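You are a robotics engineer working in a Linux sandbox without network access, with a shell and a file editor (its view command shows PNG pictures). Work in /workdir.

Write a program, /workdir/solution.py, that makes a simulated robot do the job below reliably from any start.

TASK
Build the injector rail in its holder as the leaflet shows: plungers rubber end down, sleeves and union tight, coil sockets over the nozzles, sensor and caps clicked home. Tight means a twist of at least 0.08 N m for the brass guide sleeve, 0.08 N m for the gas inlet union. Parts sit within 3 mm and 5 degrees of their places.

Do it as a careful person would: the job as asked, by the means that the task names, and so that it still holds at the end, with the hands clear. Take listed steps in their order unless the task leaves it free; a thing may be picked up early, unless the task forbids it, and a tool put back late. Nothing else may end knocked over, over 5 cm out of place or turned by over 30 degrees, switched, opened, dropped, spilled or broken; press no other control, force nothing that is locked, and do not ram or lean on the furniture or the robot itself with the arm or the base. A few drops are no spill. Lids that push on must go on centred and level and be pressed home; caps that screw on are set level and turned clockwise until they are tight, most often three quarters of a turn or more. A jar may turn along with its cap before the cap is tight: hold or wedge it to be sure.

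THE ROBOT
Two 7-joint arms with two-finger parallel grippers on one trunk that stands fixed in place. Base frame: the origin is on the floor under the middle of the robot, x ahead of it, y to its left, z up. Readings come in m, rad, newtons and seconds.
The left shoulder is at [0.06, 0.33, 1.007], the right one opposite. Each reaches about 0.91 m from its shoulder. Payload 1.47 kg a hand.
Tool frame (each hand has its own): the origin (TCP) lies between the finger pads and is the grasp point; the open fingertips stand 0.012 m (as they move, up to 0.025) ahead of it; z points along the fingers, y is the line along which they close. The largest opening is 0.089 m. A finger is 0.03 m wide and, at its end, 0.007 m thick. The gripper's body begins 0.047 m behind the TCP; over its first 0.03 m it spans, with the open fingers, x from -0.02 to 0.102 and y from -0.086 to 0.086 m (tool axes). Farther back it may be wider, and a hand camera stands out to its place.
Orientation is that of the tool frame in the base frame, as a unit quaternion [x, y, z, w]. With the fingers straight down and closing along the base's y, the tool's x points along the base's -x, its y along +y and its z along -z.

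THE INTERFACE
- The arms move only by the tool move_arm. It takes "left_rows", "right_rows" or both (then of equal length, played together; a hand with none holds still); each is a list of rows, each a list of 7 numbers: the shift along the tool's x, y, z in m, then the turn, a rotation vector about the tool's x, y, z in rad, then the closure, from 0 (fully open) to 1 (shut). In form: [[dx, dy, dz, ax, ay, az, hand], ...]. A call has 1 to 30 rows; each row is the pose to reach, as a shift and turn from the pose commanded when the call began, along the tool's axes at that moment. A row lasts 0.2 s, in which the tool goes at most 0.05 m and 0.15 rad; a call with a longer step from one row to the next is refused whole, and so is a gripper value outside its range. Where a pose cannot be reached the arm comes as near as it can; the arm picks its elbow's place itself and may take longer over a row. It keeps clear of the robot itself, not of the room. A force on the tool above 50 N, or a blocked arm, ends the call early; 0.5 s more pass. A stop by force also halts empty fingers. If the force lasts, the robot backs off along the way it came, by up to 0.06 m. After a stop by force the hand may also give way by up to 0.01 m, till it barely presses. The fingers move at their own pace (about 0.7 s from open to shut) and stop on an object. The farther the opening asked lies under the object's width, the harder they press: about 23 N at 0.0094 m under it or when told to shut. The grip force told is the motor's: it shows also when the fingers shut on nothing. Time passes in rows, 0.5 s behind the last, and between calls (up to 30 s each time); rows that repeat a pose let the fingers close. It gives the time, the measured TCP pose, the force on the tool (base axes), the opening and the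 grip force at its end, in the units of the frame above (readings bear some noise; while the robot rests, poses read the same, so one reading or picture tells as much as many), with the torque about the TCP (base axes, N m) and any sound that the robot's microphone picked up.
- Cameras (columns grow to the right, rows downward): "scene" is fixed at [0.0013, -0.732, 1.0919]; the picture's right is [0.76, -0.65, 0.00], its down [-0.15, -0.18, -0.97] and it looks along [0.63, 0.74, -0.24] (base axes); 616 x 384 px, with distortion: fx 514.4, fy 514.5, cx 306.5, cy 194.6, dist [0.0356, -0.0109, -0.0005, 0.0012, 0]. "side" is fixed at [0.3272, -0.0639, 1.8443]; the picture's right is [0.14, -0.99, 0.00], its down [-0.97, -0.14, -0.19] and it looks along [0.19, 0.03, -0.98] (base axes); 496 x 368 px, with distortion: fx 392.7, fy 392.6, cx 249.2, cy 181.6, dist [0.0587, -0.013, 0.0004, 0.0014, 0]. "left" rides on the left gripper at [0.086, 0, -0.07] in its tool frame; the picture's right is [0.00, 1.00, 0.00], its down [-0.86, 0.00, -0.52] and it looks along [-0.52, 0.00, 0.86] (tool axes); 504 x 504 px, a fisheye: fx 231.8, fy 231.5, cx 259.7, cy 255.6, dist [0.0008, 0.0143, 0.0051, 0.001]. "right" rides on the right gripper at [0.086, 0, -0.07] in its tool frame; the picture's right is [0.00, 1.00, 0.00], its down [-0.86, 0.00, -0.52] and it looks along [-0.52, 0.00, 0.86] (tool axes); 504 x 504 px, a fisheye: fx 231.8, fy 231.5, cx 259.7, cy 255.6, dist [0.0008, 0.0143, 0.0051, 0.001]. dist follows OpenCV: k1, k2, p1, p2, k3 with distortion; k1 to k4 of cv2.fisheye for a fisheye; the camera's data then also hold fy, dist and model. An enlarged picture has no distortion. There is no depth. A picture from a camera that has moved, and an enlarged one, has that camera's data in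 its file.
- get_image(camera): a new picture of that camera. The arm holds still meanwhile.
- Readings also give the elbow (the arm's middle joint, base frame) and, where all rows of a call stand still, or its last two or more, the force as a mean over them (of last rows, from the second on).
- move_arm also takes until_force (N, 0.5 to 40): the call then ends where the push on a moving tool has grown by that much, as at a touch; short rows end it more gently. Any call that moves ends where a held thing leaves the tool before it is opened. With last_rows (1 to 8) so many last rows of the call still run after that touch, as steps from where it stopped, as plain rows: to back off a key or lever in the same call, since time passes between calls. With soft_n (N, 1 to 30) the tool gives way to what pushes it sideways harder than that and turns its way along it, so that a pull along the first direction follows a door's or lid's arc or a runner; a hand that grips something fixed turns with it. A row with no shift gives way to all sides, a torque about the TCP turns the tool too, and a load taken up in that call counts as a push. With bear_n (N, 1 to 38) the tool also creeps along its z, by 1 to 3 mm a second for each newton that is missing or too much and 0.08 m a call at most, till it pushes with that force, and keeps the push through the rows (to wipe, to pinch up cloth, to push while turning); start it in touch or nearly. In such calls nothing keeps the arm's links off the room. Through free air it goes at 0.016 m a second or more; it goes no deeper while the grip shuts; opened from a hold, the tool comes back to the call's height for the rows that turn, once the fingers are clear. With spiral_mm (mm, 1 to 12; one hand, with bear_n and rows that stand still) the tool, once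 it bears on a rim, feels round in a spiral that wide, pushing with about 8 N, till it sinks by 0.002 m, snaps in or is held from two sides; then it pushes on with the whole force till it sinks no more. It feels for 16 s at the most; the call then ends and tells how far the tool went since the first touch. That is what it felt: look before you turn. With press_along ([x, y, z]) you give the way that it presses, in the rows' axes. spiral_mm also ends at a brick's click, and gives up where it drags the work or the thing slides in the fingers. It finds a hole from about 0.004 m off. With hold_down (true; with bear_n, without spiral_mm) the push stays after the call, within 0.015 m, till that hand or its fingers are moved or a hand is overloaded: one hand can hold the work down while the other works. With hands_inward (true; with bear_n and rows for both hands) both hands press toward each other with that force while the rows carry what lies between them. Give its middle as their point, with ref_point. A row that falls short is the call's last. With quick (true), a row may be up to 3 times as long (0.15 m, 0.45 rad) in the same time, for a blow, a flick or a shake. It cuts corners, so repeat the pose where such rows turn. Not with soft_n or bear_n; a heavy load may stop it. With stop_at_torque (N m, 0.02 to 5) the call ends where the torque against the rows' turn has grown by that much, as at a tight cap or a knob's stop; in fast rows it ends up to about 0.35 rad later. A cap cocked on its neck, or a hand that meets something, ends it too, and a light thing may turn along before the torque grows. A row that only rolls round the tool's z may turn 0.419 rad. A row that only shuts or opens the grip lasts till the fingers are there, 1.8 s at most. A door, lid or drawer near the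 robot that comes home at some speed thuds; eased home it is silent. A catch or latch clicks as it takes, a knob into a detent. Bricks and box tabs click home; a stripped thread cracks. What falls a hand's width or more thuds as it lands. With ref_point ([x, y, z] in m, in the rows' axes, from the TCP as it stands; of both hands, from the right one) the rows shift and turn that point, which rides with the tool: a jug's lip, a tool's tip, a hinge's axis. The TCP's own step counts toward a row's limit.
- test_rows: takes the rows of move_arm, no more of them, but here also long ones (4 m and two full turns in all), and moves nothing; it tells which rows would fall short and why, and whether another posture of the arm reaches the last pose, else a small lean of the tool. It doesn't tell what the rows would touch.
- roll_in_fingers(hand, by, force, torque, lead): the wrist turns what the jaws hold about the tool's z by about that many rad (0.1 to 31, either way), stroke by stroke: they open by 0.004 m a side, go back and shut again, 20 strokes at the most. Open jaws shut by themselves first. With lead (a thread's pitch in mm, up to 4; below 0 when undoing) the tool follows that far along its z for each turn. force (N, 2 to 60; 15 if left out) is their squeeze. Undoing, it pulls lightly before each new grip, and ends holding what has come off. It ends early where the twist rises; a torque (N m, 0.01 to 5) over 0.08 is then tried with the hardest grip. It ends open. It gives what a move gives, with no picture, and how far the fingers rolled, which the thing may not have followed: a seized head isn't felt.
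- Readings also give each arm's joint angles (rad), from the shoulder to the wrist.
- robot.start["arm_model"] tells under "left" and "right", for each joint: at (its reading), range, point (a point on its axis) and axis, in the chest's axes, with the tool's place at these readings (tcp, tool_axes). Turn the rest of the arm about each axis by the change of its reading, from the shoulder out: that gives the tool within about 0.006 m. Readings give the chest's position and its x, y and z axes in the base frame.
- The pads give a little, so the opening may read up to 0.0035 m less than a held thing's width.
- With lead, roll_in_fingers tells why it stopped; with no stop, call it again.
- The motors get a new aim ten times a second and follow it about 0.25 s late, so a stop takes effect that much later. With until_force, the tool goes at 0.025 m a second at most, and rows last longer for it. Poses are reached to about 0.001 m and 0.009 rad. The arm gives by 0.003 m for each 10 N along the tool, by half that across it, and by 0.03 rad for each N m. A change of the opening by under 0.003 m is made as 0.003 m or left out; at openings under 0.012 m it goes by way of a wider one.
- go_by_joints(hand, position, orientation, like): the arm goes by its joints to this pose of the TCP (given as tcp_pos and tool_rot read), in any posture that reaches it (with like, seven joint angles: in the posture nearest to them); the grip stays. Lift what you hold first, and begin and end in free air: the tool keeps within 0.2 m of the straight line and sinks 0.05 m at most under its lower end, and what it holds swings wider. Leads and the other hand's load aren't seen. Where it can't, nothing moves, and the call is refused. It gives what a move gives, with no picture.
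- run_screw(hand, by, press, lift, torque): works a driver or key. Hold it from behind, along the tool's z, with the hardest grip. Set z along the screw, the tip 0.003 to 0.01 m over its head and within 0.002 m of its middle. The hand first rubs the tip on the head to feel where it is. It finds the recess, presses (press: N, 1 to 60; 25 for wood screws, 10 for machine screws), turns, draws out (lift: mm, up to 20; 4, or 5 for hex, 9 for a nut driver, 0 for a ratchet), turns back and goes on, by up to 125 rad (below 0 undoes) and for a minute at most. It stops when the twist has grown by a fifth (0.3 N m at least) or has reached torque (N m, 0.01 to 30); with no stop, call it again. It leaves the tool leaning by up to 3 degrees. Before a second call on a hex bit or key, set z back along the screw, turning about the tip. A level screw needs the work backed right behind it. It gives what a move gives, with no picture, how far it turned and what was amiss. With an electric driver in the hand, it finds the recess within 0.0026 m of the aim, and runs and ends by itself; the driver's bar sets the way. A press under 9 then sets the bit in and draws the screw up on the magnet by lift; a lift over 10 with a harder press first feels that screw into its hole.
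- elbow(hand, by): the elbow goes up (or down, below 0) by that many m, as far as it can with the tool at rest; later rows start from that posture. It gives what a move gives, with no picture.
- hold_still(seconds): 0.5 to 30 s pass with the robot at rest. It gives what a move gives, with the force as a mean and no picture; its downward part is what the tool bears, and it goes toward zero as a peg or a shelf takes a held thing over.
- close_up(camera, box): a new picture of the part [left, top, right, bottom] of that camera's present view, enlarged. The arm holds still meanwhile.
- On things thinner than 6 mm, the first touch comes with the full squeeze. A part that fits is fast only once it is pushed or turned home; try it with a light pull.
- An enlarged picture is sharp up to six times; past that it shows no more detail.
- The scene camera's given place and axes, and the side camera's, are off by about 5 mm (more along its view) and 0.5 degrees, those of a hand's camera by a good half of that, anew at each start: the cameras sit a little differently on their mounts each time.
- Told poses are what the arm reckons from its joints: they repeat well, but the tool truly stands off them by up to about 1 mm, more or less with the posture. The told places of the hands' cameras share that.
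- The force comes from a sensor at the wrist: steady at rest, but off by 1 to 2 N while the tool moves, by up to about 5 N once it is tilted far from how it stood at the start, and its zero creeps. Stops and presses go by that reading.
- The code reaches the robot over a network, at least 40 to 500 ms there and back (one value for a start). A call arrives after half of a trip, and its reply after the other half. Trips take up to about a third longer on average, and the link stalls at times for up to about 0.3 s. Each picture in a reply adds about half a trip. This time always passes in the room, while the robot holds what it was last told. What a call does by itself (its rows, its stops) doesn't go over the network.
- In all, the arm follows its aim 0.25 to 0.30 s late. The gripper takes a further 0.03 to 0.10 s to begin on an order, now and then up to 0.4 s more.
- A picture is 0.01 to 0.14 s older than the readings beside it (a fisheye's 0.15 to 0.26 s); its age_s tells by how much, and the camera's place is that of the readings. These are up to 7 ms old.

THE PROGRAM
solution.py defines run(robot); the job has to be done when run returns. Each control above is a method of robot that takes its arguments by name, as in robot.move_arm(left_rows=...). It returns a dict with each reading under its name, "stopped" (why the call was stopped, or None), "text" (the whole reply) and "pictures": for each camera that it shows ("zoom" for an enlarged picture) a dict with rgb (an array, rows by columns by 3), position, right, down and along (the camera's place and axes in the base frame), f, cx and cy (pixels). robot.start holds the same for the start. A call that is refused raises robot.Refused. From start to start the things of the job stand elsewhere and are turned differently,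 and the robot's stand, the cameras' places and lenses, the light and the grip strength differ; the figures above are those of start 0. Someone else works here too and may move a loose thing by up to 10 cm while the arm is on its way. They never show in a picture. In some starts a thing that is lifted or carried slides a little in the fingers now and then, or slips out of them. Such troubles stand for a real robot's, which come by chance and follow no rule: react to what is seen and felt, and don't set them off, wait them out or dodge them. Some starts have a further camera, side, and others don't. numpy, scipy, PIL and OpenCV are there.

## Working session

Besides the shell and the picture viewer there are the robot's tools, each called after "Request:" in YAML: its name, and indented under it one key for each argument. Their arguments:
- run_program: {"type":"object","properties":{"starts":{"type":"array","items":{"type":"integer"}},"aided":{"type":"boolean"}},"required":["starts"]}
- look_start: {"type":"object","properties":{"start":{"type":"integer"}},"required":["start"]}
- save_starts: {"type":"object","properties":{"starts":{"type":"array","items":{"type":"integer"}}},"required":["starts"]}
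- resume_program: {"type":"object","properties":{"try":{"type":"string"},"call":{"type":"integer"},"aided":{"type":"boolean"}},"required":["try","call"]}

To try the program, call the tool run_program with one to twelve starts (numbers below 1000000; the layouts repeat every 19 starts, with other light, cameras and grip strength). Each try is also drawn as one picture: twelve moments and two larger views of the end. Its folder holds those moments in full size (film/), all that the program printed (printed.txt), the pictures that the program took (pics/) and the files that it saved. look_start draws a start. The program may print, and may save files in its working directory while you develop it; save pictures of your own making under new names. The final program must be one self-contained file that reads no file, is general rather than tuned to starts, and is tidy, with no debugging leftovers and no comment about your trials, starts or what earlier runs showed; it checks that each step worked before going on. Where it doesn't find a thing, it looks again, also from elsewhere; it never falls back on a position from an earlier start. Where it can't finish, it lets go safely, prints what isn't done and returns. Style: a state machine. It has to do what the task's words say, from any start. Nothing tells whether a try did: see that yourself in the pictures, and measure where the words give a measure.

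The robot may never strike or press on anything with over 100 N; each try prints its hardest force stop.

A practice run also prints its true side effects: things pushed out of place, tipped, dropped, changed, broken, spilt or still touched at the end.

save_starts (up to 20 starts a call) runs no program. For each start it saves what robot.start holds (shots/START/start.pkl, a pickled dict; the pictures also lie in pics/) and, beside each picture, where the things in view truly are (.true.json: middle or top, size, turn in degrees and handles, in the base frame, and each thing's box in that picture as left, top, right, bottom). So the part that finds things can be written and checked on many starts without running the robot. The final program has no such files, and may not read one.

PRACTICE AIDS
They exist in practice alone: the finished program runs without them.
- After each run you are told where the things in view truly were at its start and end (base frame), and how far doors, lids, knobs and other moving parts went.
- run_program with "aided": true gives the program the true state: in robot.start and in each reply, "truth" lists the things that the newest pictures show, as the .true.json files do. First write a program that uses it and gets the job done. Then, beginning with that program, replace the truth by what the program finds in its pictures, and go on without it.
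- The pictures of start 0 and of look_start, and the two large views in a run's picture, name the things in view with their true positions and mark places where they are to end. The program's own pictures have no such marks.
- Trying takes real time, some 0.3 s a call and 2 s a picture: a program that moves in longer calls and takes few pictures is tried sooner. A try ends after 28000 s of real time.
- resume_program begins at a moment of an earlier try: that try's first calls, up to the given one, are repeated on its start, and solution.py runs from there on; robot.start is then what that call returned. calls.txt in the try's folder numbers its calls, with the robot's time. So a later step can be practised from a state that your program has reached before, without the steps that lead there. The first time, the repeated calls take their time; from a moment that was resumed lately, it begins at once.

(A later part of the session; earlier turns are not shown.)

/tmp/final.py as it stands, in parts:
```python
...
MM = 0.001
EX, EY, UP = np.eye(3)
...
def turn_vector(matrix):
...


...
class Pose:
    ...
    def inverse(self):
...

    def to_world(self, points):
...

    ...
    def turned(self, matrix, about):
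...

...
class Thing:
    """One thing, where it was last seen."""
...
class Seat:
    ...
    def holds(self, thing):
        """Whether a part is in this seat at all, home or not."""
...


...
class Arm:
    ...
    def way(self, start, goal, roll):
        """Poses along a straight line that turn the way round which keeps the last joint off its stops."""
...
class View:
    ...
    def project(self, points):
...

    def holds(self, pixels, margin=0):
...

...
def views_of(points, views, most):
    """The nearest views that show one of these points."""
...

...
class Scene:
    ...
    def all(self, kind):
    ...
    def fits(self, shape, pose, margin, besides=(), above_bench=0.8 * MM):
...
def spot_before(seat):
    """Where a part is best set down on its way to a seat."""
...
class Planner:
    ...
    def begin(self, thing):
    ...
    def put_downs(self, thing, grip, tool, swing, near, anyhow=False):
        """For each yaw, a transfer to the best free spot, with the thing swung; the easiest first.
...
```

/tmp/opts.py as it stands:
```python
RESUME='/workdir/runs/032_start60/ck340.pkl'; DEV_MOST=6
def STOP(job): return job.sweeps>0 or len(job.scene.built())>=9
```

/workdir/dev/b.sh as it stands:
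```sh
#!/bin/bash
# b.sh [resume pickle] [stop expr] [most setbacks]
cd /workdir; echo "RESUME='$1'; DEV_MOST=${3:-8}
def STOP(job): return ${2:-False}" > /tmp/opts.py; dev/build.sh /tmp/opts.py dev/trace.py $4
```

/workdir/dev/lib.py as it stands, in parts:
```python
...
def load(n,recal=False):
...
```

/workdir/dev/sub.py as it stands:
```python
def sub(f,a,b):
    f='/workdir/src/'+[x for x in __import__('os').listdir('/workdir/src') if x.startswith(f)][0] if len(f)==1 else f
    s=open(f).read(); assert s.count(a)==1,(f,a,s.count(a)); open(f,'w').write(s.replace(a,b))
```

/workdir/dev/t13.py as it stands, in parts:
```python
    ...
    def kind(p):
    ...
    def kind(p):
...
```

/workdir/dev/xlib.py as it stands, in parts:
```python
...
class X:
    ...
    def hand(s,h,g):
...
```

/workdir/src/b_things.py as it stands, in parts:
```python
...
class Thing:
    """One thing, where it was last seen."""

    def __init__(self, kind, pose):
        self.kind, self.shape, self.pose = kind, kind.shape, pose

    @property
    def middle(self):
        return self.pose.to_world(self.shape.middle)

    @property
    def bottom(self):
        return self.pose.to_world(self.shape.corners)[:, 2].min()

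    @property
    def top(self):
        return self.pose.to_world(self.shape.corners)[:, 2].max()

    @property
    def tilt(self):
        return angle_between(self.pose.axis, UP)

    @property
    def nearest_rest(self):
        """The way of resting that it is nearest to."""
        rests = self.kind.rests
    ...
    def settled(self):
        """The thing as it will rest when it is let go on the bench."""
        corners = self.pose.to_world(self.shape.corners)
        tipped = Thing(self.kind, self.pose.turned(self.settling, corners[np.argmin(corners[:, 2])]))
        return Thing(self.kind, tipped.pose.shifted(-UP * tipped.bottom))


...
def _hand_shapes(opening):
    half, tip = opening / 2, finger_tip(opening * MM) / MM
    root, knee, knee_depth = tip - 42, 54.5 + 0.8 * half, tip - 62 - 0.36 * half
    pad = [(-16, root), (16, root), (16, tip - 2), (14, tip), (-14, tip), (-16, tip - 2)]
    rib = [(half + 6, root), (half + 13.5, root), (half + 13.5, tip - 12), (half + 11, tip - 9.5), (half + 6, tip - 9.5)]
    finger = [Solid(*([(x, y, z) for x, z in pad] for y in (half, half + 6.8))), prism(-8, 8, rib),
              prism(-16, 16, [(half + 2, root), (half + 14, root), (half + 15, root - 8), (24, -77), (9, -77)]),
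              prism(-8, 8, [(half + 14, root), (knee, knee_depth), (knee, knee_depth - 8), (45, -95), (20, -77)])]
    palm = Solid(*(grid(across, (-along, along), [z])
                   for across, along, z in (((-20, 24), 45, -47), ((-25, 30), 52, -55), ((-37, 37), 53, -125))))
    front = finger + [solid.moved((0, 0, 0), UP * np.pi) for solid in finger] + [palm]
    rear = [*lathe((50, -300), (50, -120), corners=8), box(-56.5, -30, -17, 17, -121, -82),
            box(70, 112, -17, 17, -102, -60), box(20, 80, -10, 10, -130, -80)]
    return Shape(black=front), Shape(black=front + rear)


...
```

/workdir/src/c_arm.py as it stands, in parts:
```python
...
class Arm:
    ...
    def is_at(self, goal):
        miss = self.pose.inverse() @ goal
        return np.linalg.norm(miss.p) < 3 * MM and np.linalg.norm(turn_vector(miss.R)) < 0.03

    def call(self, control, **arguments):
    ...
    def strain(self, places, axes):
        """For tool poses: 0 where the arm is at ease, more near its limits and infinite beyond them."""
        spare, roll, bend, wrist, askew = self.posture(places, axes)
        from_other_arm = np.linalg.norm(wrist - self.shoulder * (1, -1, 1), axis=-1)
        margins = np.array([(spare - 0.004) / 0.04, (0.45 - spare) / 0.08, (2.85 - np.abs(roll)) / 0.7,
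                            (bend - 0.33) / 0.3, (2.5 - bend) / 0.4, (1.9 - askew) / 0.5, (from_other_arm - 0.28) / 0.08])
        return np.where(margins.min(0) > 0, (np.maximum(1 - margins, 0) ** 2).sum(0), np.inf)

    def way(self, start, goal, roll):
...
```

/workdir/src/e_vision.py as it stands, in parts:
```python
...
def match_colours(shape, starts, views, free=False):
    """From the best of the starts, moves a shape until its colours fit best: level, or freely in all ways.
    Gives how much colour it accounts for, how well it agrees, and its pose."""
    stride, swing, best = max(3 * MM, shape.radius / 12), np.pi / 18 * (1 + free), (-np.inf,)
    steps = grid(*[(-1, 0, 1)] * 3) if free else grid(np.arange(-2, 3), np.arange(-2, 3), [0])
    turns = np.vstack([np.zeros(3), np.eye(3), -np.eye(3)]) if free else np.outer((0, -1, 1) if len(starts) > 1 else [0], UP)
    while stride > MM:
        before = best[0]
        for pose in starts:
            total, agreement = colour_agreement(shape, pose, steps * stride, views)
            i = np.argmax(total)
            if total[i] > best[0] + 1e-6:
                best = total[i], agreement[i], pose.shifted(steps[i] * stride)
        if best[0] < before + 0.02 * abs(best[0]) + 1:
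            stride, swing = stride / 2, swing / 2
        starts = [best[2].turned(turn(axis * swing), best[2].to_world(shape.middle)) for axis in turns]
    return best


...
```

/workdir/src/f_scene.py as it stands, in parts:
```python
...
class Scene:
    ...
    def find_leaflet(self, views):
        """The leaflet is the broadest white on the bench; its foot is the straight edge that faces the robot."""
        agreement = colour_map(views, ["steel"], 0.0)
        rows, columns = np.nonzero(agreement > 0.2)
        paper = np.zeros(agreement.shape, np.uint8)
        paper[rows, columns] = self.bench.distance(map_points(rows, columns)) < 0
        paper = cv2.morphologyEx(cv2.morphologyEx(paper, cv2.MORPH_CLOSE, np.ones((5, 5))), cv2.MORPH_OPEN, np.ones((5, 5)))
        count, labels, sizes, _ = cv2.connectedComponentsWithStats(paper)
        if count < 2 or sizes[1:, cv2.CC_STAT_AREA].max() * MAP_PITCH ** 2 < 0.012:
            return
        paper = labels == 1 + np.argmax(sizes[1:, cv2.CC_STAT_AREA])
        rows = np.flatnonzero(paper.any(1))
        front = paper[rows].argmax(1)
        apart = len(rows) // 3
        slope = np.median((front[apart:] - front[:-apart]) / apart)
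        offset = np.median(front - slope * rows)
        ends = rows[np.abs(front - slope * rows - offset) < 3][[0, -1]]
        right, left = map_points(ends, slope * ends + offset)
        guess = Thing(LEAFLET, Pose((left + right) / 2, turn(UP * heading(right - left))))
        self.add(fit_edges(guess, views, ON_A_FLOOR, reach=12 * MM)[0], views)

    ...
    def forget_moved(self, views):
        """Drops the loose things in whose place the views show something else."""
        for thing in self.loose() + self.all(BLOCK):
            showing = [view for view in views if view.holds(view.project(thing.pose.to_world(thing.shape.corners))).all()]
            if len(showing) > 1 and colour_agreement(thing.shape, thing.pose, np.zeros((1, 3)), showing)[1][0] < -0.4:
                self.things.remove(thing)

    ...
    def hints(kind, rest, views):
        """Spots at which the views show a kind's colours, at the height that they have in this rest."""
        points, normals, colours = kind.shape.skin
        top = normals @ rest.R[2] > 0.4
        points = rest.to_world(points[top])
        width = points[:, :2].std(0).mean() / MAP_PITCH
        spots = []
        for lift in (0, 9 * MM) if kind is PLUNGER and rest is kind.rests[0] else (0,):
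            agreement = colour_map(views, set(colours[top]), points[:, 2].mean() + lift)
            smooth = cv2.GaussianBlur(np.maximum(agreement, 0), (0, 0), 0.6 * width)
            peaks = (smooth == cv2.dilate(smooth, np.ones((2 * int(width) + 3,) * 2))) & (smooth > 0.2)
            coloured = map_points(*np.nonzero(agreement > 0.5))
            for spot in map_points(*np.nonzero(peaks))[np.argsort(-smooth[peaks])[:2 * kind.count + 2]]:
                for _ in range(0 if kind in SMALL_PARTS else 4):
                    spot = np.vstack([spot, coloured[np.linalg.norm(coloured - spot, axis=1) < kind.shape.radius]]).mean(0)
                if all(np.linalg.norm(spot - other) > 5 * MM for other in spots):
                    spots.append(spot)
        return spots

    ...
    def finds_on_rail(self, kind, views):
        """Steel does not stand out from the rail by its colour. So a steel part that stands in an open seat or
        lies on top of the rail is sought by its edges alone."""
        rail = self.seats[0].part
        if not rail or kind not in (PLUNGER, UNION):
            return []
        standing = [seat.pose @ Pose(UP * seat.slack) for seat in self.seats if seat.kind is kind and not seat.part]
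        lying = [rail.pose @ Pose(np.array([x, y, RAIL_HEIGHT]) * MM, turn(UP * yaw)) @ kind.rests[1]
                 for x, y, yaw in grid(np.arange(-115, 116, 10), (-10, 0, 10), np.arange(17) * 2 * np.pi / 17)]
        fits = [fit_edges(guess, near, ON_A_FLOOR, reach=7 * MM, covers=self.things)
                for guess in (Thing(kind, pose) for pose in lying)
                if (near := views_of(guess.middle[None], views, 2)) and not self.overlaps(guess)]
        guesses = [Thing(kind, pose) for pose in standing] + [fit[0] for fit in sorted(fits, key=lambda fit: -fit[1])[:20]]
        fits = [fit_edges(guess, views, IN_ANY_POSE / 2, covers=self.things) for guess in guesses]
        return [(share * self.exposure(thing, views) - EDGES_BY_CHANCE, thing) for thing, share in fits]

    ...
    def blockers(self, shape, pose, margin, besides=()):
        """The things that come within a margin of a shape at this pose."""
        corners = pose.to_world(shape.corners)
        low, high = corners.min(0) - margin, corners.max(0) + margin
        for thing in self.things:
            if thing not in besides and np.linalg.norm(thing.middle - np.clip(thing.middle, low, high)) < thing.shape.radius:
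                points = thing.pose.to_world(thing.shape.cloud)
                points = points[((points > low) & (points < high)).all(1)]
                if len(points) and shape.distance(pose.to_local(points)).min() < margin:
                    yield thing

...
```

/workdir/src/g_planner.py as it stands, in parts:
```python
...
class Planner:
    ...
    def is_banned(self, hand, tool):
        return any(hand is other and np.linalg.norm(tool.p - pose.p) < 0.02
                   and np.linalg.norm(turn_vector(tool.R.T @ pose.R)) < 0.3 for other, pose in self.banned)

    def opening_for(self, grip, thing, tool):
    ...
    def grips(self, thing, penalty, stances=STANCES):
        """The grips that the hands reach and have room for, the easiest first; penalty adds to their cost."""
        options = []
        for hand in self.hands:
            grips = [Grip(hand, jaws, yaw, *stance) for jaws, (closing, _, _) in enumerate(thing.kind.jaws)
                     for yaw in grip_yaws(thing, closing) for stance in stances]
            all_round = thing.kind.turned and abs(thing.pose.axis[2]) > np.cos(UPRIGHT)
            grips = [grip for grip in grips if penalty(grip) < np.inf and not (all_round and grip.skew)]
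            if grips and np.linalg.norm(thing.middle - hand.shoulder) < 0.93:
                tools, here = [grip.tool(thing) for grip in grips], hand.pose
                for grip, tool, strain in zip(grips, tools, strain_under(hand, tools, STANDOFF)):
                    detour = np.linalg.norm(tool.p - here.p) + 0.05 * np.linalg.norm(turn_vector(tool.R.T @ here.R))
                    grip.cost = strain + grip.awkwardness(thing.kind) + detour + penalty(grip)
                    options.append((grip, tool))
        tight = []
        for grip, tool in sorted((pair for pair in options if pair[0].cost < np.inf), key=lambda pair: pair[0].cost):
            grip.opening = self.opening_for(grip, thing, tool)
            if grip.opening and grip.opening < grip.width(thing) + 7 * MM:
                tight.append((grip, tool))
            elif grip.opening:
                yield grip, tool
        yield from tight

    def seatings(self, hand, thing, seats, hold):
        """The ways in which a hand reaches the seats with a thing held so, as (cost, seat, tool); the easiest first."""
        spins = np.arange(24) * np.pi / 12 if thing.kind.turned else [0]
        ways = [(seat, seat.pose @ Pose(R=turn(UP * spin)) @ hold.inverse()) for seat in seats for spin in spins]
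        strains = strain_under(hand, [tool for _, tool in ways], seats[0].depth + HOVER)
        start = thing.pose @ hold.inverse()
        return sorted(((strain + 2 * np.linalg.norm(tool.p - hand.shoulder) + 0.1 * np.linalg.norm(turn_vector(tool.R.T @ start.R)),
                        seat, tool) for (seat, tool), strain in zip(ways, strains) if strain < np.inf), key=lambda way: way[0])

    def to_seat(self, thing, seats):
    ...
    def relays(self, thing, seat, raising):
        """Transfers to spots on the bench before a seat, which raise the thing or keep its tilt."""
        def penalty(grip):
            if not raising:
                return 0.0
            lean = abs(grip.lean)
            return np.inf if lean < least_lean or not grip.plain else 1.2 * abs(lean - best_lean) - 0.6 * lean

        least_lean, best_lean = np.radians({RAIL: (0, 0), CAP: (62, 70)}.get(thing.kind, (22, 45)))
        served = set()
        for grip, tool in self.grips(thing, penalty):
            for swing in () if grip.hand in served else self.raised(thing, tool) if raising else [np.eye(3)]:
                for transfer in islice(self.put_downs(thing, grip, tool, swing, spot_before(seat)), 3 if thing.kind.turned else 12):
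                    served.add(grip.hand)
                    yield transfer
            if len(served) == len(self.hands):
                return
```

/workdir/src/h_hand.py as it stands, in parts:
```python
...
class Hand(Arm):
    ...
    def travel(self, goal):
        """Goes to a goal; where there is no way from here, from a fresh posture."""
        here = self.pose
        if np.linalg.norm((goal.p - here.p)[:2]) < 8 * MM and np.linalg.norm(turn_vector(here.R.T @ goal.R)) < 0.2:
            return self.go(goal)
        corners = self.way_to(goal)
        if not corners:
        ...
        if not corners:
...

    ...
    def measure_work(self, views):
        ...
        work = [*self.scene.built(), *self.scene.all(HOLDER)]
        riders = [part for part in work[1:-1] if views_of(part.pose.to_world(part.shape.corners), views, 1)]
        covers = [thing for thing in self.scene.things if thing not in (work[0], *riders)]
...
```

```bash
cd /workdir && cat src/i_*.py src/z_*.py
```

```text
# ---------------------------------------------------------------- the job

TIGHTENING_TWIST, THREAD_PITCH = 0.13, 1.5
MOST_SETBACKS, MOST_TRANSFERS = 40, 130
SEARCH_SPOTS = grid((0.42, 0.6, 0.78), np.arange(-0.45, 0.46, 0.18), [0.0])
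SWEEP_SHIFTS = ((0, 0, 0), (0.07, 0.09, 0), (-0.05, -0.09, 0))
TROUBLES = (Setback, ArithmeticError, LookupError, RuntimeError, ValueError, cv2.error)


class State(Enum):
    SURVEY = auto()
    PLAN = auto()
    SEARCH = auto()
    APPROACH = auto()
    GRASP = auto()
    PUT_DOWN = auto()
    ALIGN = auto()
    INSERT = auto()
    FASTEN = auto()
    VERIFY = auto()
    RECOVER = auto()
    INSPECT = auto()
    FINISH = auto()
    DONE = auto()


class Job:
    """The state machine. Each state is a method of the same name, which gives the next state."""

    def __init__(self, robot):
        self.robot, self.scene, readings = robot, Scene(), dict(robot.start)
        self.hands = [Hand(robot, hand, readings, self.scene) for hand in HANDS]
        self.planner = Planner(self.scene, self.hands)
        self.state, self.hand = State.SURVEY, self.hands[0]
        self.transfer = self.last_seen = None
        self.fastened = False
        self.setbacks = self.retries = self.transfers = self.sweeps = self.second_looks = self.inspections = 0

    def advance(self):
        """Runs the present state. After a setback the job recovers; after too many, only to put its load down."""
        try:
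            self.state = getattr(self, self.state.name.lower())()
        except (*TROUBLES, self.robot.Refused) as trouble:
            print(f"{self.state.name.lower()}: {trouble}")
            self.learn_from(trouble)
            goes_on = self.setbacks < MOST_SETBACKS + (3 if self.hand.load else 0)
            self.state = State.RECOVER if goes_on else State.FINISH

    def learn_from(self, trouble):
        """Forgets where a lost part was, and bans the pose that did not work, unless a part merely slipped."""
        self.setbacks += 1
        self.retries += 1
        if isinstance(trouble, Lost):
            self.scene.things = [thing for thing in self.scene.things if thing is not trouble.thing]
            self.last_seen = trouble.thing.middle
        if isinstance(trouble, Slipped):
            return
        if self.state in (State.APPROACH, State.GRASP):
            self.planner.banned.append((self.hand, self.transfer.grip.tool(self.transfer.thing)))
        elif self.state in (State.PUT_DOWN, State.ALIGN):
            self.planner.banned.append((self.hand, self.transfer.tool_at_goal))

    def use(self, hand):
        """Clears the bench for one hand, and has that hand start out in an easy posture."""
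        if hand is not self.hand or hand.twist > 0.8:
            self.hand.park()
            self.hand = hand

    # ------------------------------------------------------------ finding out what to do

    def survey(self):
        """Calibrates the cameras and finds all things on the bench."""
        scene, views = self.scene, []
        scene.things.clear()
        for hand in self.hands:
            hand.park()
        for self.hand in self.hands:
            own = self.hand.survey(-0.015 * min(self.setbacks, 4) * EX)
            self.hand.park()
            self.hand.eye.calibrate(own)
            views += own
        scene.outline_bench(views)
        scene.find_leaflet(views)
        scene.explain(views)
        scene.search(views, (HOLDER, BLOCK, RAIL))
        scene.outline_clutter(views)
        scene.search(views, SMALL_PARTS)
        if not scene.all(HOLDER) or not scene.all(LEAFLET):
            scene.bench = None
            raise Setback("the holder or the leaflet is not to be seen")
        self.last_seen = scene.all(HOLDER)[0].middle
        return State.SEARCH

    def look_round(self, spot, border):
        """Looks for the missing parts round a spot, and gives the places of doubtful finds."""
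        scene = self.scene
        self.use(min(self.hands, key=lambda hand: np.linalg.norm(spot - hand.shoulder) - 0.1 * (hand is self.hand)))
        self.hand.closure = 0.0
        views = self.hand.views_round(spot, max(kind.shape.radius for kind in scene.missing()) + border)
        if not views:
            return []
        scene.outline_bench(views)
        scene.forget_moved(views)
        scene.explain(views)
        return scene.search(views, KINDS, SURE - 0.04 * self.sweeps, anyhow=True)

    def search(self):
        """Looks for missing parts, first where one was last seen and then ever farther from there.
        A doubtful find gets a closer look."""
        spots = SEARCH_SPOTS + SWEEP_SHIFTS[self.sweeps] if self.sweeps < len(SWEEP_SHIFTS) else []
        spots, examined = sorted(spots, key=lambda spot: np.linalg.norm(spot - self.last_seen)), []
        for spot in [self.last_seen * (1, 1, 0), *spots]:
            for doubt in self.look_round(spot, 0.12)[:3] if self.scene.missing() else ():
                if self.scene.missing() and all(np.linalg.norm(doubt - other) > 0.03 for other in examined):
                    examined.append(doubt)
                    self.look_round(doubt, 0.04)
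        if not self.scene.missing() or not spots:
            return State.PLAN
        self.sweeps += 1
        return State.SEARCH

    def plan(self):
        """Chooses the next transfer for the first step of the leaflet that is not done."""
        seats = [seat for seat in self.scene.seats if not seat.part]
        if not seats:
            return State.INSPECT
        kind, self.retries = seats[0].kind, 0
        self.transfers += 1
        if self.transfers < MOST_TRANSFERS:
            self.transfer = self.planner.next_transfer([seat for seat in seats if seat.kind is kind])
            if self.transfer:
                return State.APPROACH
            if self.planner.banned:
                self.planner.banned.clear()
                return State.PLAN
            parts = [part for part in self.scene.loose() if part.kind is kind]
            if parts and self.second_looks < 2:
                self.second_looks += 1
                raise Lost(parts[0], "seems out of reach and gets a second look")
        print(f"There is no way to bring a {kind.name} to its seat.")
        return State.FINISH

    # ------------------------------------------------------------ taking a part and putting it down

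    def approach(self):
        """Goes over the part and measures it and its neighbours afresh."""
        part, grip = self.transfer.thing, self.transfer.grip
        self.use(hand := grip.hand)
        planned = grip.tool(part)
        hand.closure = closure_for(grip.opening)
        hand.travel(planned.shifted(UP * STANDOFF))
        neighbours = list(self.scene.blockers(hand_shape(grip.opening), planned, 8 * MM, [part]))
        views = [hand.look_at(part, 35 * MM if neighbours else 10 * MM)]
        if not hand.measure(part, views):
            raise Lost(part, "is not where it was")
        if hand.turn_round(part, views):
            return State.PLAN
        if any(thing.kind is HOLDER or thing in self.scene.built() for thing in neighbours):
            hand.measure_work(views)
        for thing in neighbours:
            if thing.kind is BLOCK or thing in self.scene.loose():
                hand.measure(thing, views)
        self.planner.begin(part)
        grip.opening = self.planner.opening_for(grip, part, grip.tool(part))
        if grip.opening:
            return State.GRASP
        self.planner.banned.append((hand, planned))
        return State.PLAN

    def grasp(self):
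        """Lowers the fingers round the part, shuts them and lifts it, unless it is in its seat already."""
        hand, part, grip, seat = self.hand, self.transfer.thing, self.transfer.grip, self.transfer.seat
        tool = grip.tool(part)
        hand.closure, hand.sounds = closure_for(grip.opening), ""
        hand.feel(tool.shifted(UP * 0.8 * STANDOFF), tool, force=6, step=5 * MM)
        if not hand.is_at(tool):
            raise Setback(f"something is in the way of the fingers at a {part.kind.name}")
        hand.measure(part, [hand.look_at(part)])
        hand.grasp(part, grip)
        if seat and seat.holds(part):
            return State.INSERT
        hand.rise(STANDOFF)
        return State.ALIGN if seat else State.PUT_DOWN

    def put_down(self):
        """Sets the load on its spot on the bench, lets go and makes sure that it stays as it was set."""
        hand, part, goal = self.hand, self.hand.load, self.transfer.goal
        hand.travel(self.transfer.tool_at_goal.shifted(UP * 0.025))
        seen = hand.measure_load([hand.look_at(part)])
        tool = hand.pose.turned(shortest_turn(part.pose.R @ goal.R[2], UP), part.middle)
        tool = tool.shifted(-UP * hand.lowest(tool))
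        hand.feel(tool.shifted(UP * 8 * MM), tool.shifted(-UP * 3 * MM), force=4, step=3 * MM)
        if hand.lowest(hand.pose) > 2 * MM:
            hand.feel(tool.shifted(-UP * 3 * MM), force=6, step=3 * MM)
        if seen and hand.lowest(hand.pose) > 3 * MM * (1 + self.retries):
            raise Setback(f"something is in the way under a {part.kind.name}")
        hand.release(14 * MM)
        part.pose = part.settled().pose
        hand.rise(STANDOFF)
        views = [hand.look_at(part)]
        if not hand.measure(part, views):
            raise Lost(part, "did not stay as it was set down")
        hand.turn_round(part, views)
        return State.PLAN

    # ------------------------------------------------------------ fitting a part

    def tool_over_seat(self, height):
        return self.transfer.seat.pose_for(self.hand.load, height) @ self.hand.hold.inverse()

    def check_load(self, views):
        if not self.hand.measure_load(views):
            raise Setback(f"the {self.hand.load.kind.name} cannot be made out in the fingers")

    def views_of_seat(self):
        """Pictures of the part together with what it goes into."""
        hand, part, seat = self.hand, self.transfer.thing, self.transfer.seat
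        mouth = seat.pose.p + UP * min(seat.depth, 16 * MM)
        views = [hand.eye.close_view((mouth + 2 * part.middle) / 3, part.shape.radius + 18 * MM)]
        if seat.kind is RAIL:
            views.append(hand.eye.close_view(part.middle + hand.pose.R[:, 0] * 0.1, 0.045))
        return views

    def measure_holder(self):
        """The rail would hide its holder, so the hand measures that from beside it."""
        hand, holder = self.hand, self.scene.all(HOLDER)[0]
        hand.travel(hand.raised(self.transfer.tool_at_goal.shifted(-0.08 * EX), CLEARANCES[0]))
        views = [hand.eye.close_view(holder.middle + hand.pose.R[:, 0] * along, 0.07) for along in (0.11, 0.02, -0.08)]
        if not hand.measure_work(views):
            raise Setback("the holder cannot be made out")

    def align(self):
        """Brings the load over its seat, correcting by the camera on the way down."""
        hand, seat = self.hand, self.transfer.seat
        if seat.kind is RAIL:
            self.measure_holder()
        hand.travel(self.transfer.tool_at_goal.shifted(UP * (seat.depth + HOVER)))
        for look in range(4):
            views = self.views_of_seat()
            self.check_load(views)
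            if seat.kind is not RAIL and not hand.measure_work(views):
                raise Setback(f"the seat of the {seat.name} cannot be made out")
            aside, _, angle = seat.misses(hand.load)
            if look and aside < 1.5 * MM and angle < np.radians(1.5):
                return State.INSERT
            tool = self.tool_over_seat(seat.depth + 5 * MM)
            hand.go(Pose((*tool.p[:2], max(tool.p[2], hand.pose.p[2])), tool.R), tool)
        raise Setback(f"the {seat.name} does not come to rest over its seat")

    def insert(self):
        """Lowers the load into its seat; where it catches on a rim, feels round for the way in."""
        hand, part, seat = self.hand, self.hand.load, self.transfer.seat
        start = self.tool_over_seat(min(seat.misses(part)[1], seat.depth + 2 * MM))
        beyond = (8 if seat.fastening == "screw" else 4) * MM
        touched = hand.feel(start, self.tool_over_seat(seat.slack - beyond), force=5)
        tolerance = min(3 * MM, (seat.depth - seat.slack) / 4.5)
        for _ in range(5):
            self.check_load([hand.look_at(part)])
            left = seat.misses(part)[1] - seat.slack
            if left < tolerance:
                return State.FASTEN
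            if touched:
                hand.spiral(8)
                touched, tolerance = False, max(tolerance, 2 * MM)
            else:
                hand.rise(2 * MM)
                touched = hand.feel(hand.pose.shifted(-UP * (left + 6 * MM)), force=5)
        raise Setback(f"the {seat.name} does not go in")

    def fasten(self):
        """Screws or clicks the part home, and lets go of it."""
        hand, part, seat = self.hand, self.hand.load, self.transfer.seat
        self.fastened = {"screw": self.screw_tight, "click": self.click_home, None: lambda: True}[seat.fastening]()
        hand.release(seat.room)
        part.pose = seat.pose_for(part)
        hand.rise(part.top + 12 * MM - hand.lowest(hand.pose))
        return State.VERIFY

    def screw_tight(self):
        self.hand.load = None
        for twist in (TIGHTENING_TWIST, TIGHTENING_TWIST, 0.1):
            reply = self.hand.call("roll_in_fingers", hand=self.hand.hand, by=25.0, torque=twist, lead=THREAD_PITCH)
            if reply["stopped"]:
                return "rose" in reply["stopped"]
        return False

    def click_home(self):
        """Presses ever harder until the click is heard: first with the part held, then on its top."""
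        hand, part, seat = self.hand, self.hand.load, self.transfer.seat

        def press(*forces):
            for force in forces:
                if "snap" not in hand.sounds:
                    hand.feel(hand.pose.shifted(-UP * 0.02), force=force, step=2 * MM)
            return "snap" in hand.sounds

        if press(15, 22):
            return True
        hand.release(seat.room)
        part.pose = seat.pose_for(part, seat.slack)
        hand.rise(part.top + 8 * MM - hand.lowest(hand.pose))
        hand.set_opening(0.0)
        hand.go(Pose((*part.middle[:2], part.top + finger_tip(0.0) + 4 * MM), hand.pose.R))
        clicked = press(15, 24, 33)
        hand.rise(8 * MM)
        return clicked

    def is_home(self, seat, part, views):
        """Measures a part in its seat and tells whether it sits as it should."""
        spins = (0, 0.35, 0.7) if seat.fastening == "screw" else (0,)
        starts = [seat.pose_for(part, height) @ Pose(R=turn(UP * spin)) for height in (0, 5 * MM) for spin in spins]
        if not self.hand.measure(part, views, IN_A_SEAT, starts, reach=4 * MM):
            seat.part = None
            raise Lost(part, "is not in its seat")
        self.hand.turn_round(part, views)
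        aside, height, angle = seat.misses(part)
        return aside < seat.play and abs(height) < 2 * MM and angle < np.radians(2 if seat.kind is RAIL else 3.2)

    def verify(self):
        part, seat = self.transfer.thing, self.transfer.seat
        views = self.views_of_seat()
        if seat.kind is not RAIL:
            self.hand.measure_work(views)
        if not self.is_home(seat, part, views) or not self.fastened:
            raise Setback(f"the {seat.name} is not home")
        seat.take(part)
        return State.PLAN

    def inspect(self):
        """Looks over the finished rail; a part that does not sit as it should is fitted anew."""
        self.inspections += 1
        rail = self.scene.all(RAIL)[0]
        self.hand.closure = 0.0
        views = self.hand.views_round(rail.middle, rail.shape.radius)
        self.hand.measure_work(views)
        for seat in self.scene.seats:
            if seat.kind in (COIL, CAP, SENSOR, UNION) and not self.is_home(seat, seat.part, views):
                print(f"inspect: the {seat.name} has shifted")
                seat.part = None
        return State.PLAN if len(self.scene.built()) < len(self.scene.seats) and self.inspections < 3 else State.FINISH

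    # ------------------------------------------------------------ when things go wrong, and at the end

    def recover(self):
        """Backs off; a part that is still held goes back onto the bench for a fresh grip."""
        hand = self.hand
        hand.rise(3 * MM)
        hand.feel(hand.pose.shifted(UP * max(0.0, 0.1 - hand.lowest(hand.pose))), force=8, step=5 * MM)
        if self.scene.bench is None:
            return State.SURVEY
        if not hand.load:
            return State.SEARCH
        self.planner.begin(load := hand.load)
        for swing, anyhow in ((load.settling, False), (np.eye(3), True)):
            for self.transfer in self.planner.put_downs(load, self.transfer.grip, hand.pose, swing, load.middle, anyhow):
                return State.PUT_DOWN
        return State.FINISH

    def finish(self):
        """Lets go safely, takes the hands clear and says what is not done."""
        hand = self.hand
        with suppress(*TROUBLES, self.robot.Refused):
            if hand.load:
                hand.feel(hand.pose.shifted(-UP * (hand.lowest(hand.pose) + 2 * MM)), force=4)
                hand.release(14 * MM)
                hand.rise(2 * STANDOFF)
        with suppress(*TROUBLES, self.robot.Refused):
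            hand.park()
        undone = [seat.name for seat in self.scene.seats if not seat.part]
        print("Not done: " + ", ".join(undone) if undone else "The injector rail is built.")
        return State.DONE


def run(robot):
    job = Job(robot)
    while job.state is not State.DONE:
        job.advance()
```

```bash
cd /workdir && cp -r src /tmp/src_backup_0835 && cat > /tmp/ed.py <<'EOF'
exec(open('dev/sub.py').read())
sub('b', """    rib = [(half + 6, root), (half + 13.5, root), (half + 13.5, tip - 12), (half + 11, tip - 9.5), (half + 6, tip - 9.5)]
""", """    rib = [(half + y, z) for y, z in ((6, root), (13.5, root), (13.5, tip - 12), (11, tip - 9.5), (6, tip - 9.5))]
""")
sub('c', """        margins = np.array([(spare - 0.004) / 0.04, (0.45 - spare) / 0.08, (2.85 - np.abs(roll)) / 0.7,
                            (bend - 0.33) / 0.3, (2.5 - bend) / 0.4, (1.9 - askew) / 0.5, (from_other_arm - 0.28) / 0.08])
""", """        margins = np.array([(spare - 0.004) / 0.04, (0.45 - spare) / 0.08, (2.85 - np.abs(roll)) / 0.7,
                            (bend - 0.33) / 0.3, (2.5 - bend) / 0.4, (1.9 - askew) / 0.5,
                            (from_other_arm - 0.28) / 0.08])
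""")
sub('e', """    turns = np.vstack([np.zeros(3), np.eye(3), -np.eye(3)]) if free else np.outer((0, -1, 1) if len(starts) > 1 else [0], UP)
""", """    yaws = (0, -1, 1) if len(starts) > 1 else [0]
    turns = np.vstack([np.zeros(3), np.eye(3), -np.eye(3)]) if free else np.outer(yaws, UP)
""")
sub('f', """        paper = cv2.morphologyEx(cv2.morphologyEx(paper, cv2.MORPH_CLOSE, np.ones((5, 5))), cv2.MORPH_OPEN, np.ones((5, 5)))
""", """        for operation in (cv2.MORPH_CLOSE, cv2.MORPH_OPEN):
            paper = cv2.morphologyEx(paper, operation, np.ones((5, 5)))
""")
sub('f', """            showing = [view for view in views if view.holds(view.project(thing.pose.to_world(thing.shape.corners))).all()]
""", """            showing = [view for view in views if view.holds(view.project(thing.corners)).all()]
""")
sub('f', """                    spot = np.vstack([spot, coloured[np.linalg.norm(coloured - spot, axis=1) < kind.shape.radius]]).mean(0)
""", """                    near = np.linalg.norm(coloured - spot, axis=1) < kind.shape.radius
                    spot = np.vstack([spot, coloured[near]]).mean(0)
""")
sub('f', """        guesses = [Thing(kind, pose) for pose in standing] + [fit[0] for fit in sorted(fits, key=lambda fit: -fit[1])[:20]]
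""", """        fits.sort(key=lambda fit: -fit[1])
        guesses = [Thing(kind, pose) for pose in standing] + [thing for thing, _ in fits[:20]]
""")
sub('f', """            if thing not in besides and np.linalg.norm(thing.middle - np.clip(thing.middle, low, high)) < thing.shape.radius:
""", """            gap = np.linalg.norm(thing.middle - np.clip(thing.middle, low, high))
            if gap < thing.shape.radius and thing not in besides:
""")
sub('g', """        return sorted(((strain + 2 * np.linalg.norm(tool.p - hand.shoulder) + 0.1 * np.linalg.norm(turn_vector(tool.R.T @ start.R)),
                        seat, tool) for (seat, tool), strain in zip(ways, strains) if strain < np.inf), key=lambda way: way[0])
""", """        ways = [(strain + 2 * np.linalg.norm(tool.p - hand.shoulder) + 0.1 * tool.angle_to(start), seat, tool)
                for (seat, tool), strain in zip(ways, strains) if strain < np.inf]
        return sorted(ways, key=lambda way: way[0])
""")
sub('g', """        served = set()
""", """        served, most = set(), 3 if thing.kind.turned else 12
""")
sub('g', """swing, spot_before(seat)), 3 if thing.kind.turned else 12):""", """swing, spot_before(seat)), most):""")
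sub('i', """        self.planner.begin(load := hand.load)
        for swing, anyhow in ((load.settling, False), (np.eye(3), True)):
            for self.transfer in self.planner.put_downs(load, self.transfer.grip, hand.pose, swing, load.middle, anyhow):
""", """        load, grip = hand.load, self.transfer.grip
        self.planner.begin(load)
        for swing, anyhow in ((load.settling, False), (np.eye(3), True)):
            for self.transfer in self.planner.put_downs(load, grip, hand.pose, swing, load.middle, anyhow):
""")
sub('a', """    @property
    def axis(self):
        return self.R[:, 2]
""", """    def angle_to(self, other):
        return float(np.linalg.norm(turn_vector(self.R.T @ other.R)))

    @property
    def axis(self):
        return self.R[:, 2]
""")
sub('b', """    @property
    def bottom(self):
        return self.pose.to_world(self.shape.corners)[:, 2].min()

    @property
    def top(self):
        return self.pose.to_world(self.shape.corners)[:, 2].max()
""", """    @property
    def corners(self):
        return self.pose.to_world(self.shape.corners)

    @property
    def bottom(self):
        return self.corners[:, 2].min()

    @property
    def top(self):
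        return self.corners[:, 2].max()
""")
sub('b', """        corners = self.pose.to_world(self.shape.corners)
        tipped = Thing(self.kind, self.pose.turned(self.settling, corners[np.argmin(corners[:, 2])]))
""", """        tipped = Thing(self.kind, self.pose.turned(self.settling, min(self.corners, key=lambda corner: corner[2])))
""")
sub('h', """views_of(part.pose.to_world(part.shape.corners), views, 1)""", """views_of(part.corners, views, 1)""")
sub('c', """        miss = self.pose.inverse() @ goal
        return np.linalg.norm(miss.p) < 3 * MM and np.linalg.norm(turn_vector(miss.R)) < 0.03
""", """        return np.linalg.norm(goal.p - self.pose.p) < 3 * MM and self.pose.angle_to(goal) < 0.03
""")
sub('g', """        return any(hand is other and np.linalg.norm(tool.p - pose.p) < 0.02
                   and np.linalg.norm(turn_vector(tool.R.T @ pose.R)) < 0.3 for other, pose in self.banned)
""", """        return any(hand is other and np.linalg.norm(tool.p - pose.p) < 0.02 and tool.angle_to(pose) < 0.3
                   for other, pose in self.banned)
""")
sub('g', """0.05 * np.linalg.norm(turn_vector(tool.R.T @ here.R))""", """0.05 * tool.angle_to(here)""")
sub('h', """np.linalg.norm(turn_vector(here.R.T @ goal.R)) < 0.2""", """here.angle_to(goal) < 0.2""")
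EOF
python /tmp/ed.py; awk 'length>120{print FILENAME":"FNR": "$0}' src/*.py; grep -n "min(self.corners" src/*.py; cat dev/trace.py | head -80; cat dev/par.sh
```

```text
src/b_things.py:70:        tipped = Thing(self.kind, self.pose.turned(self.settling, min(self.corners, key=lambda corner: corner[2])))
LOG=open('trace.txt','a'); NSHOT=[0]; JOB=[None]; LAST=[]
def log(*a): print(*a,file=LOG,flush=True)
def show(p): return '%s %s'%(p.p/MM,np.degrees(turn_vector(p.R)))
_fit=fit_edges
def fit_edges(thing,views,*a,**k):
    r=_fit(thing,views,*a,**k); LAST.append(r); return r
def shot(views,things,name):
    for v in views[:3]:
        cv2.imwrite('%04d_%s_%s.jpg'%(JOB[0].robot.n,name,NSHOT[0]),cv2.cvtColor(draw(v,things),cv2.COLOR_RGB2BGR),[1,85]); NSHOT[0]+=1
_measure=Hand.measure
def measure(s,thing,views,*a,**k):
    LAST.clear(); old=Thing(thing.kind,thing.pose); r=_measure(s,thing,views,*a,**k); best=max(LAST,key=lambda x:x[1])
    log('    measure',thing.kind.name,'load' if thing is s.load else '','share %.2f'%best[1],'n',len(LAST),'first %.2f'%LAST[0][1],'d',(thing.middle-old.middle)@s.pose.R/MM,np.degrees(turn_vector(thing.pose.R@old.pose.R.T))@s.pose.R)
    shot(views,[best[0]],JOB[0].state.name.lower()+'_'+thing.kind.name); return r
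Hand.measure=measure
_work=Hand.measure_work
def measure_work(s,views):
    LAST.clear(); H=s.scene.all(HOLDER)[0]; old=H.pose; r=_work(s,views); log('    work share %.2f'%LAST[0][1],show(old.inverse()@H.pose))
    if not r: shot(views,s.scene.built() or [H],'workfail')
    return r
Hand.measure_work=measure_work
_call=Hand.call
def call(s,control,**a):
    try: return _call(s,control,**a)
    finally:
        r=s.readings; j=JOB[0]; t=said(r).split('] ',1)[-1] if 'joints allow' in said(r) else said(r)
        t=re.sub(r'stopped in row \d+ \(\w+ hand\): the force on the tool changed.*tool got','TOUCH',re.sub(r'\w+ joints allow.*?\]','',t))
        seat=j.transfer.seat if j.transfer else None
        if len(t.strip())>16 or 'TOUCH' in t or 'heard' in t or j.state in(State.INSERT,State.FASTEN):
            log('    ',j.robot.n,control,{k:v for k,v in a.items() if not k.endswith('rows') and k!='hand'},t[:260],'w%.1f'%(s.width/MM),s.reading('wrist_force'),show(seat.pose_for(s.load).inverse()@s.load.pose) if seat and s.load else '')
Hand.call=call
_search=Scene.search
def search(s,views,kinds,*a,**k):
    n=len(s.things); d=_search(s,views,kinds,*a,**k)
    if JOB[0] and JOB[0].state is State.SEARCH: log('    found',[(t.kind.name,t.middle,round(np.degrees(t.tilt))) for t in s.things[n:]],'doubts',d[:2] if s.missing() else ''); shot(views,s.things[n:],'search')
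    return d
_anyhow=Scene.finds_anyhow
def anyhow(s,kind,views):
    r=_anyhow(s,kind,views)
    if r: b=max(r,key=lambda f:f[0]); log('    anyhow %.2f'%b[0],b[1].middle,round(np.degrees(b[1].tilt)))
    return r
Scene.finds_anyhow=anyhow
_onrail=Scene.finds_on_rail
def onrail(s,kind,views):
    r=_onrail(s,kind,views)
    if r: b=max(r,key=lambda f:f[0]); log('    onrail %.2f'%b[0],b[1].middle,round(np.degrees(b[1].tilt)))
    return r
Scene.finds_on_rail=onrail
Scene.search=search
_forget=Scene.forget_moved
def forget(s,views):
    old=list(s.things); _forget(s,views)
    if len(old)>len(s.things): log('    forgot',[(t.kind.name,t.middle) for t in old if t not in s.things])
Scene.forget_moved=forget
_can=Arm.can_follow
def can(s,c):
    r=s.robot.test_rows(**s.rows(c))['text']
    if 'every row' not in r: log('    test_rows',len(c),r[:150],s.reading('joint angles'))
    return 'every row' in r
Arm.can_follow=can
import re,builtins
def print(*a,**k):
    e=__import__('sys').exc_info()[1]
    if e is not None and not isinstance(e,Setback): builtins.print('EXC',__import__('traceback').format_exc()[-900:],file=LOG,flush=True)
    builtins.print(*a,**k)
    if 'file' not in k: builtins.print('!!',*a,file=LOG,flush=True)
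def run(robot):
    t0=time.time()
    if 'arm_model' in robot.start and robot.start['time']==0 or not RESUME: job=Job(Counting(robot))
    else:
        job=undump(RESUME,Counting(robot,int(RESUME.split('ck')[-1][:-4]))); job.hands[0].readings.update(robot.start)
    JOB[0]=job
    if 'HACK' in globals(): HACK(job)
    while job.state is not State.DONE:
        if job.state in(State.PLAN,State.SEARCH,State.ALIGN,State.INSERT,State.RECOVER): dump(job,'ck%d.pkl'%job.robot.n)
        tr=job.transfer
        log(job.state.name,'call',job.robot.n,'t %.0f real %.0f'%(job.hand.readings['time'],time.time()-t0),*([tr.thing.kind.name,tr.thing.middle,'tilt %.0f'%np.degrees(tr.thing.tilt),tr.grip.hand.hand,'jaws',tr.grip.jaws,'lean %.0f'%np.degrees(tr.grip.lean)+(' skew %.1f'%tr.grip.skew if tr.grip.skew else ''),'open %.1f'%(tr.grip.opening/MM),'->',tr.seat.name if tr.seat else tr.goal.p] if job.state is State.APPROACH else []))
        job.advance()
        if job.setbacks>DEV_MOST or STOP(job): print('dev stop'); break
    print('real %.0f s, cpu %.0f s'%(time.time()-t0,time.process_time()))
#!/bin/bash
# par.sh script list-expr : run on two cores
python $1 "list($2)[::2]" > /tmp/a.txt 2>&1 & python $1 "list($2)[1::2]" > /tmp/b.txt 2>&1; wait; cat /tmp/a.txt /tmp/b.txt | sed -E 's/ +/ /g' > /tmp/ab.txt
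```

```bash
cd /workdir && dev/par.sh dev/t6.py "range(4)"; cat /tmp/ab.txt | cut -c1-200 | tail -30; dev/b.sh "" "job.sweeps>1" 14
```

```text
0 t8 rai: l; plu: l; l; l; l; sle: r(3,-25,71) r; r(0,-40,56) l; l(0,-40,56) l; r(3,-25,71) l; sen: l(2,-25,65) l; uni: r(2,10,10) r(2,50,47) r; coi: r; l; l; r(0,0,0) l; cap: l; l; l; l(0,10,10 o450)
2 t6 rai: l; plu: l; l; l; l; sle: r(0,-40,56) r; r(0,-40,56) r; r(3,-30,66) r; r(4,10,10) l(0,-40,56) l; sen: l(0,0,0) l(2,-40,50) l; uni: l(2,10,10) l(2,50,47) l; coi: l; l; l; l(1,10,10) l; cap: l;
1 t17 rai: l; plu: l; l; l; l(0,0,0) r; sle: r(3,-25,71) r; r(0,10,10) r(0,50,46) r; r(0,0,0) r(3,-25,71) r; r(0,0,0) r(0,-40,56) r; sen: l(0,0,0) r(2,-40,50) r; uni: r(2,0,0) l(2,50,47) r; coi: r; l;
3 t12 rai: l; plu: l; l; l(0,10,10) l; l(0,10,10) l; sle: l(0,-40,56) l; r(0,30,30) r(0,-40,56) r; r(4,20,20) l(0,-40,55) l; r(4,25,25) l(0,-40,56) l; sen: l(0,0,0) l(2,-40,50) l; uni: r(2,0,0) r(2,50
built 2333
```

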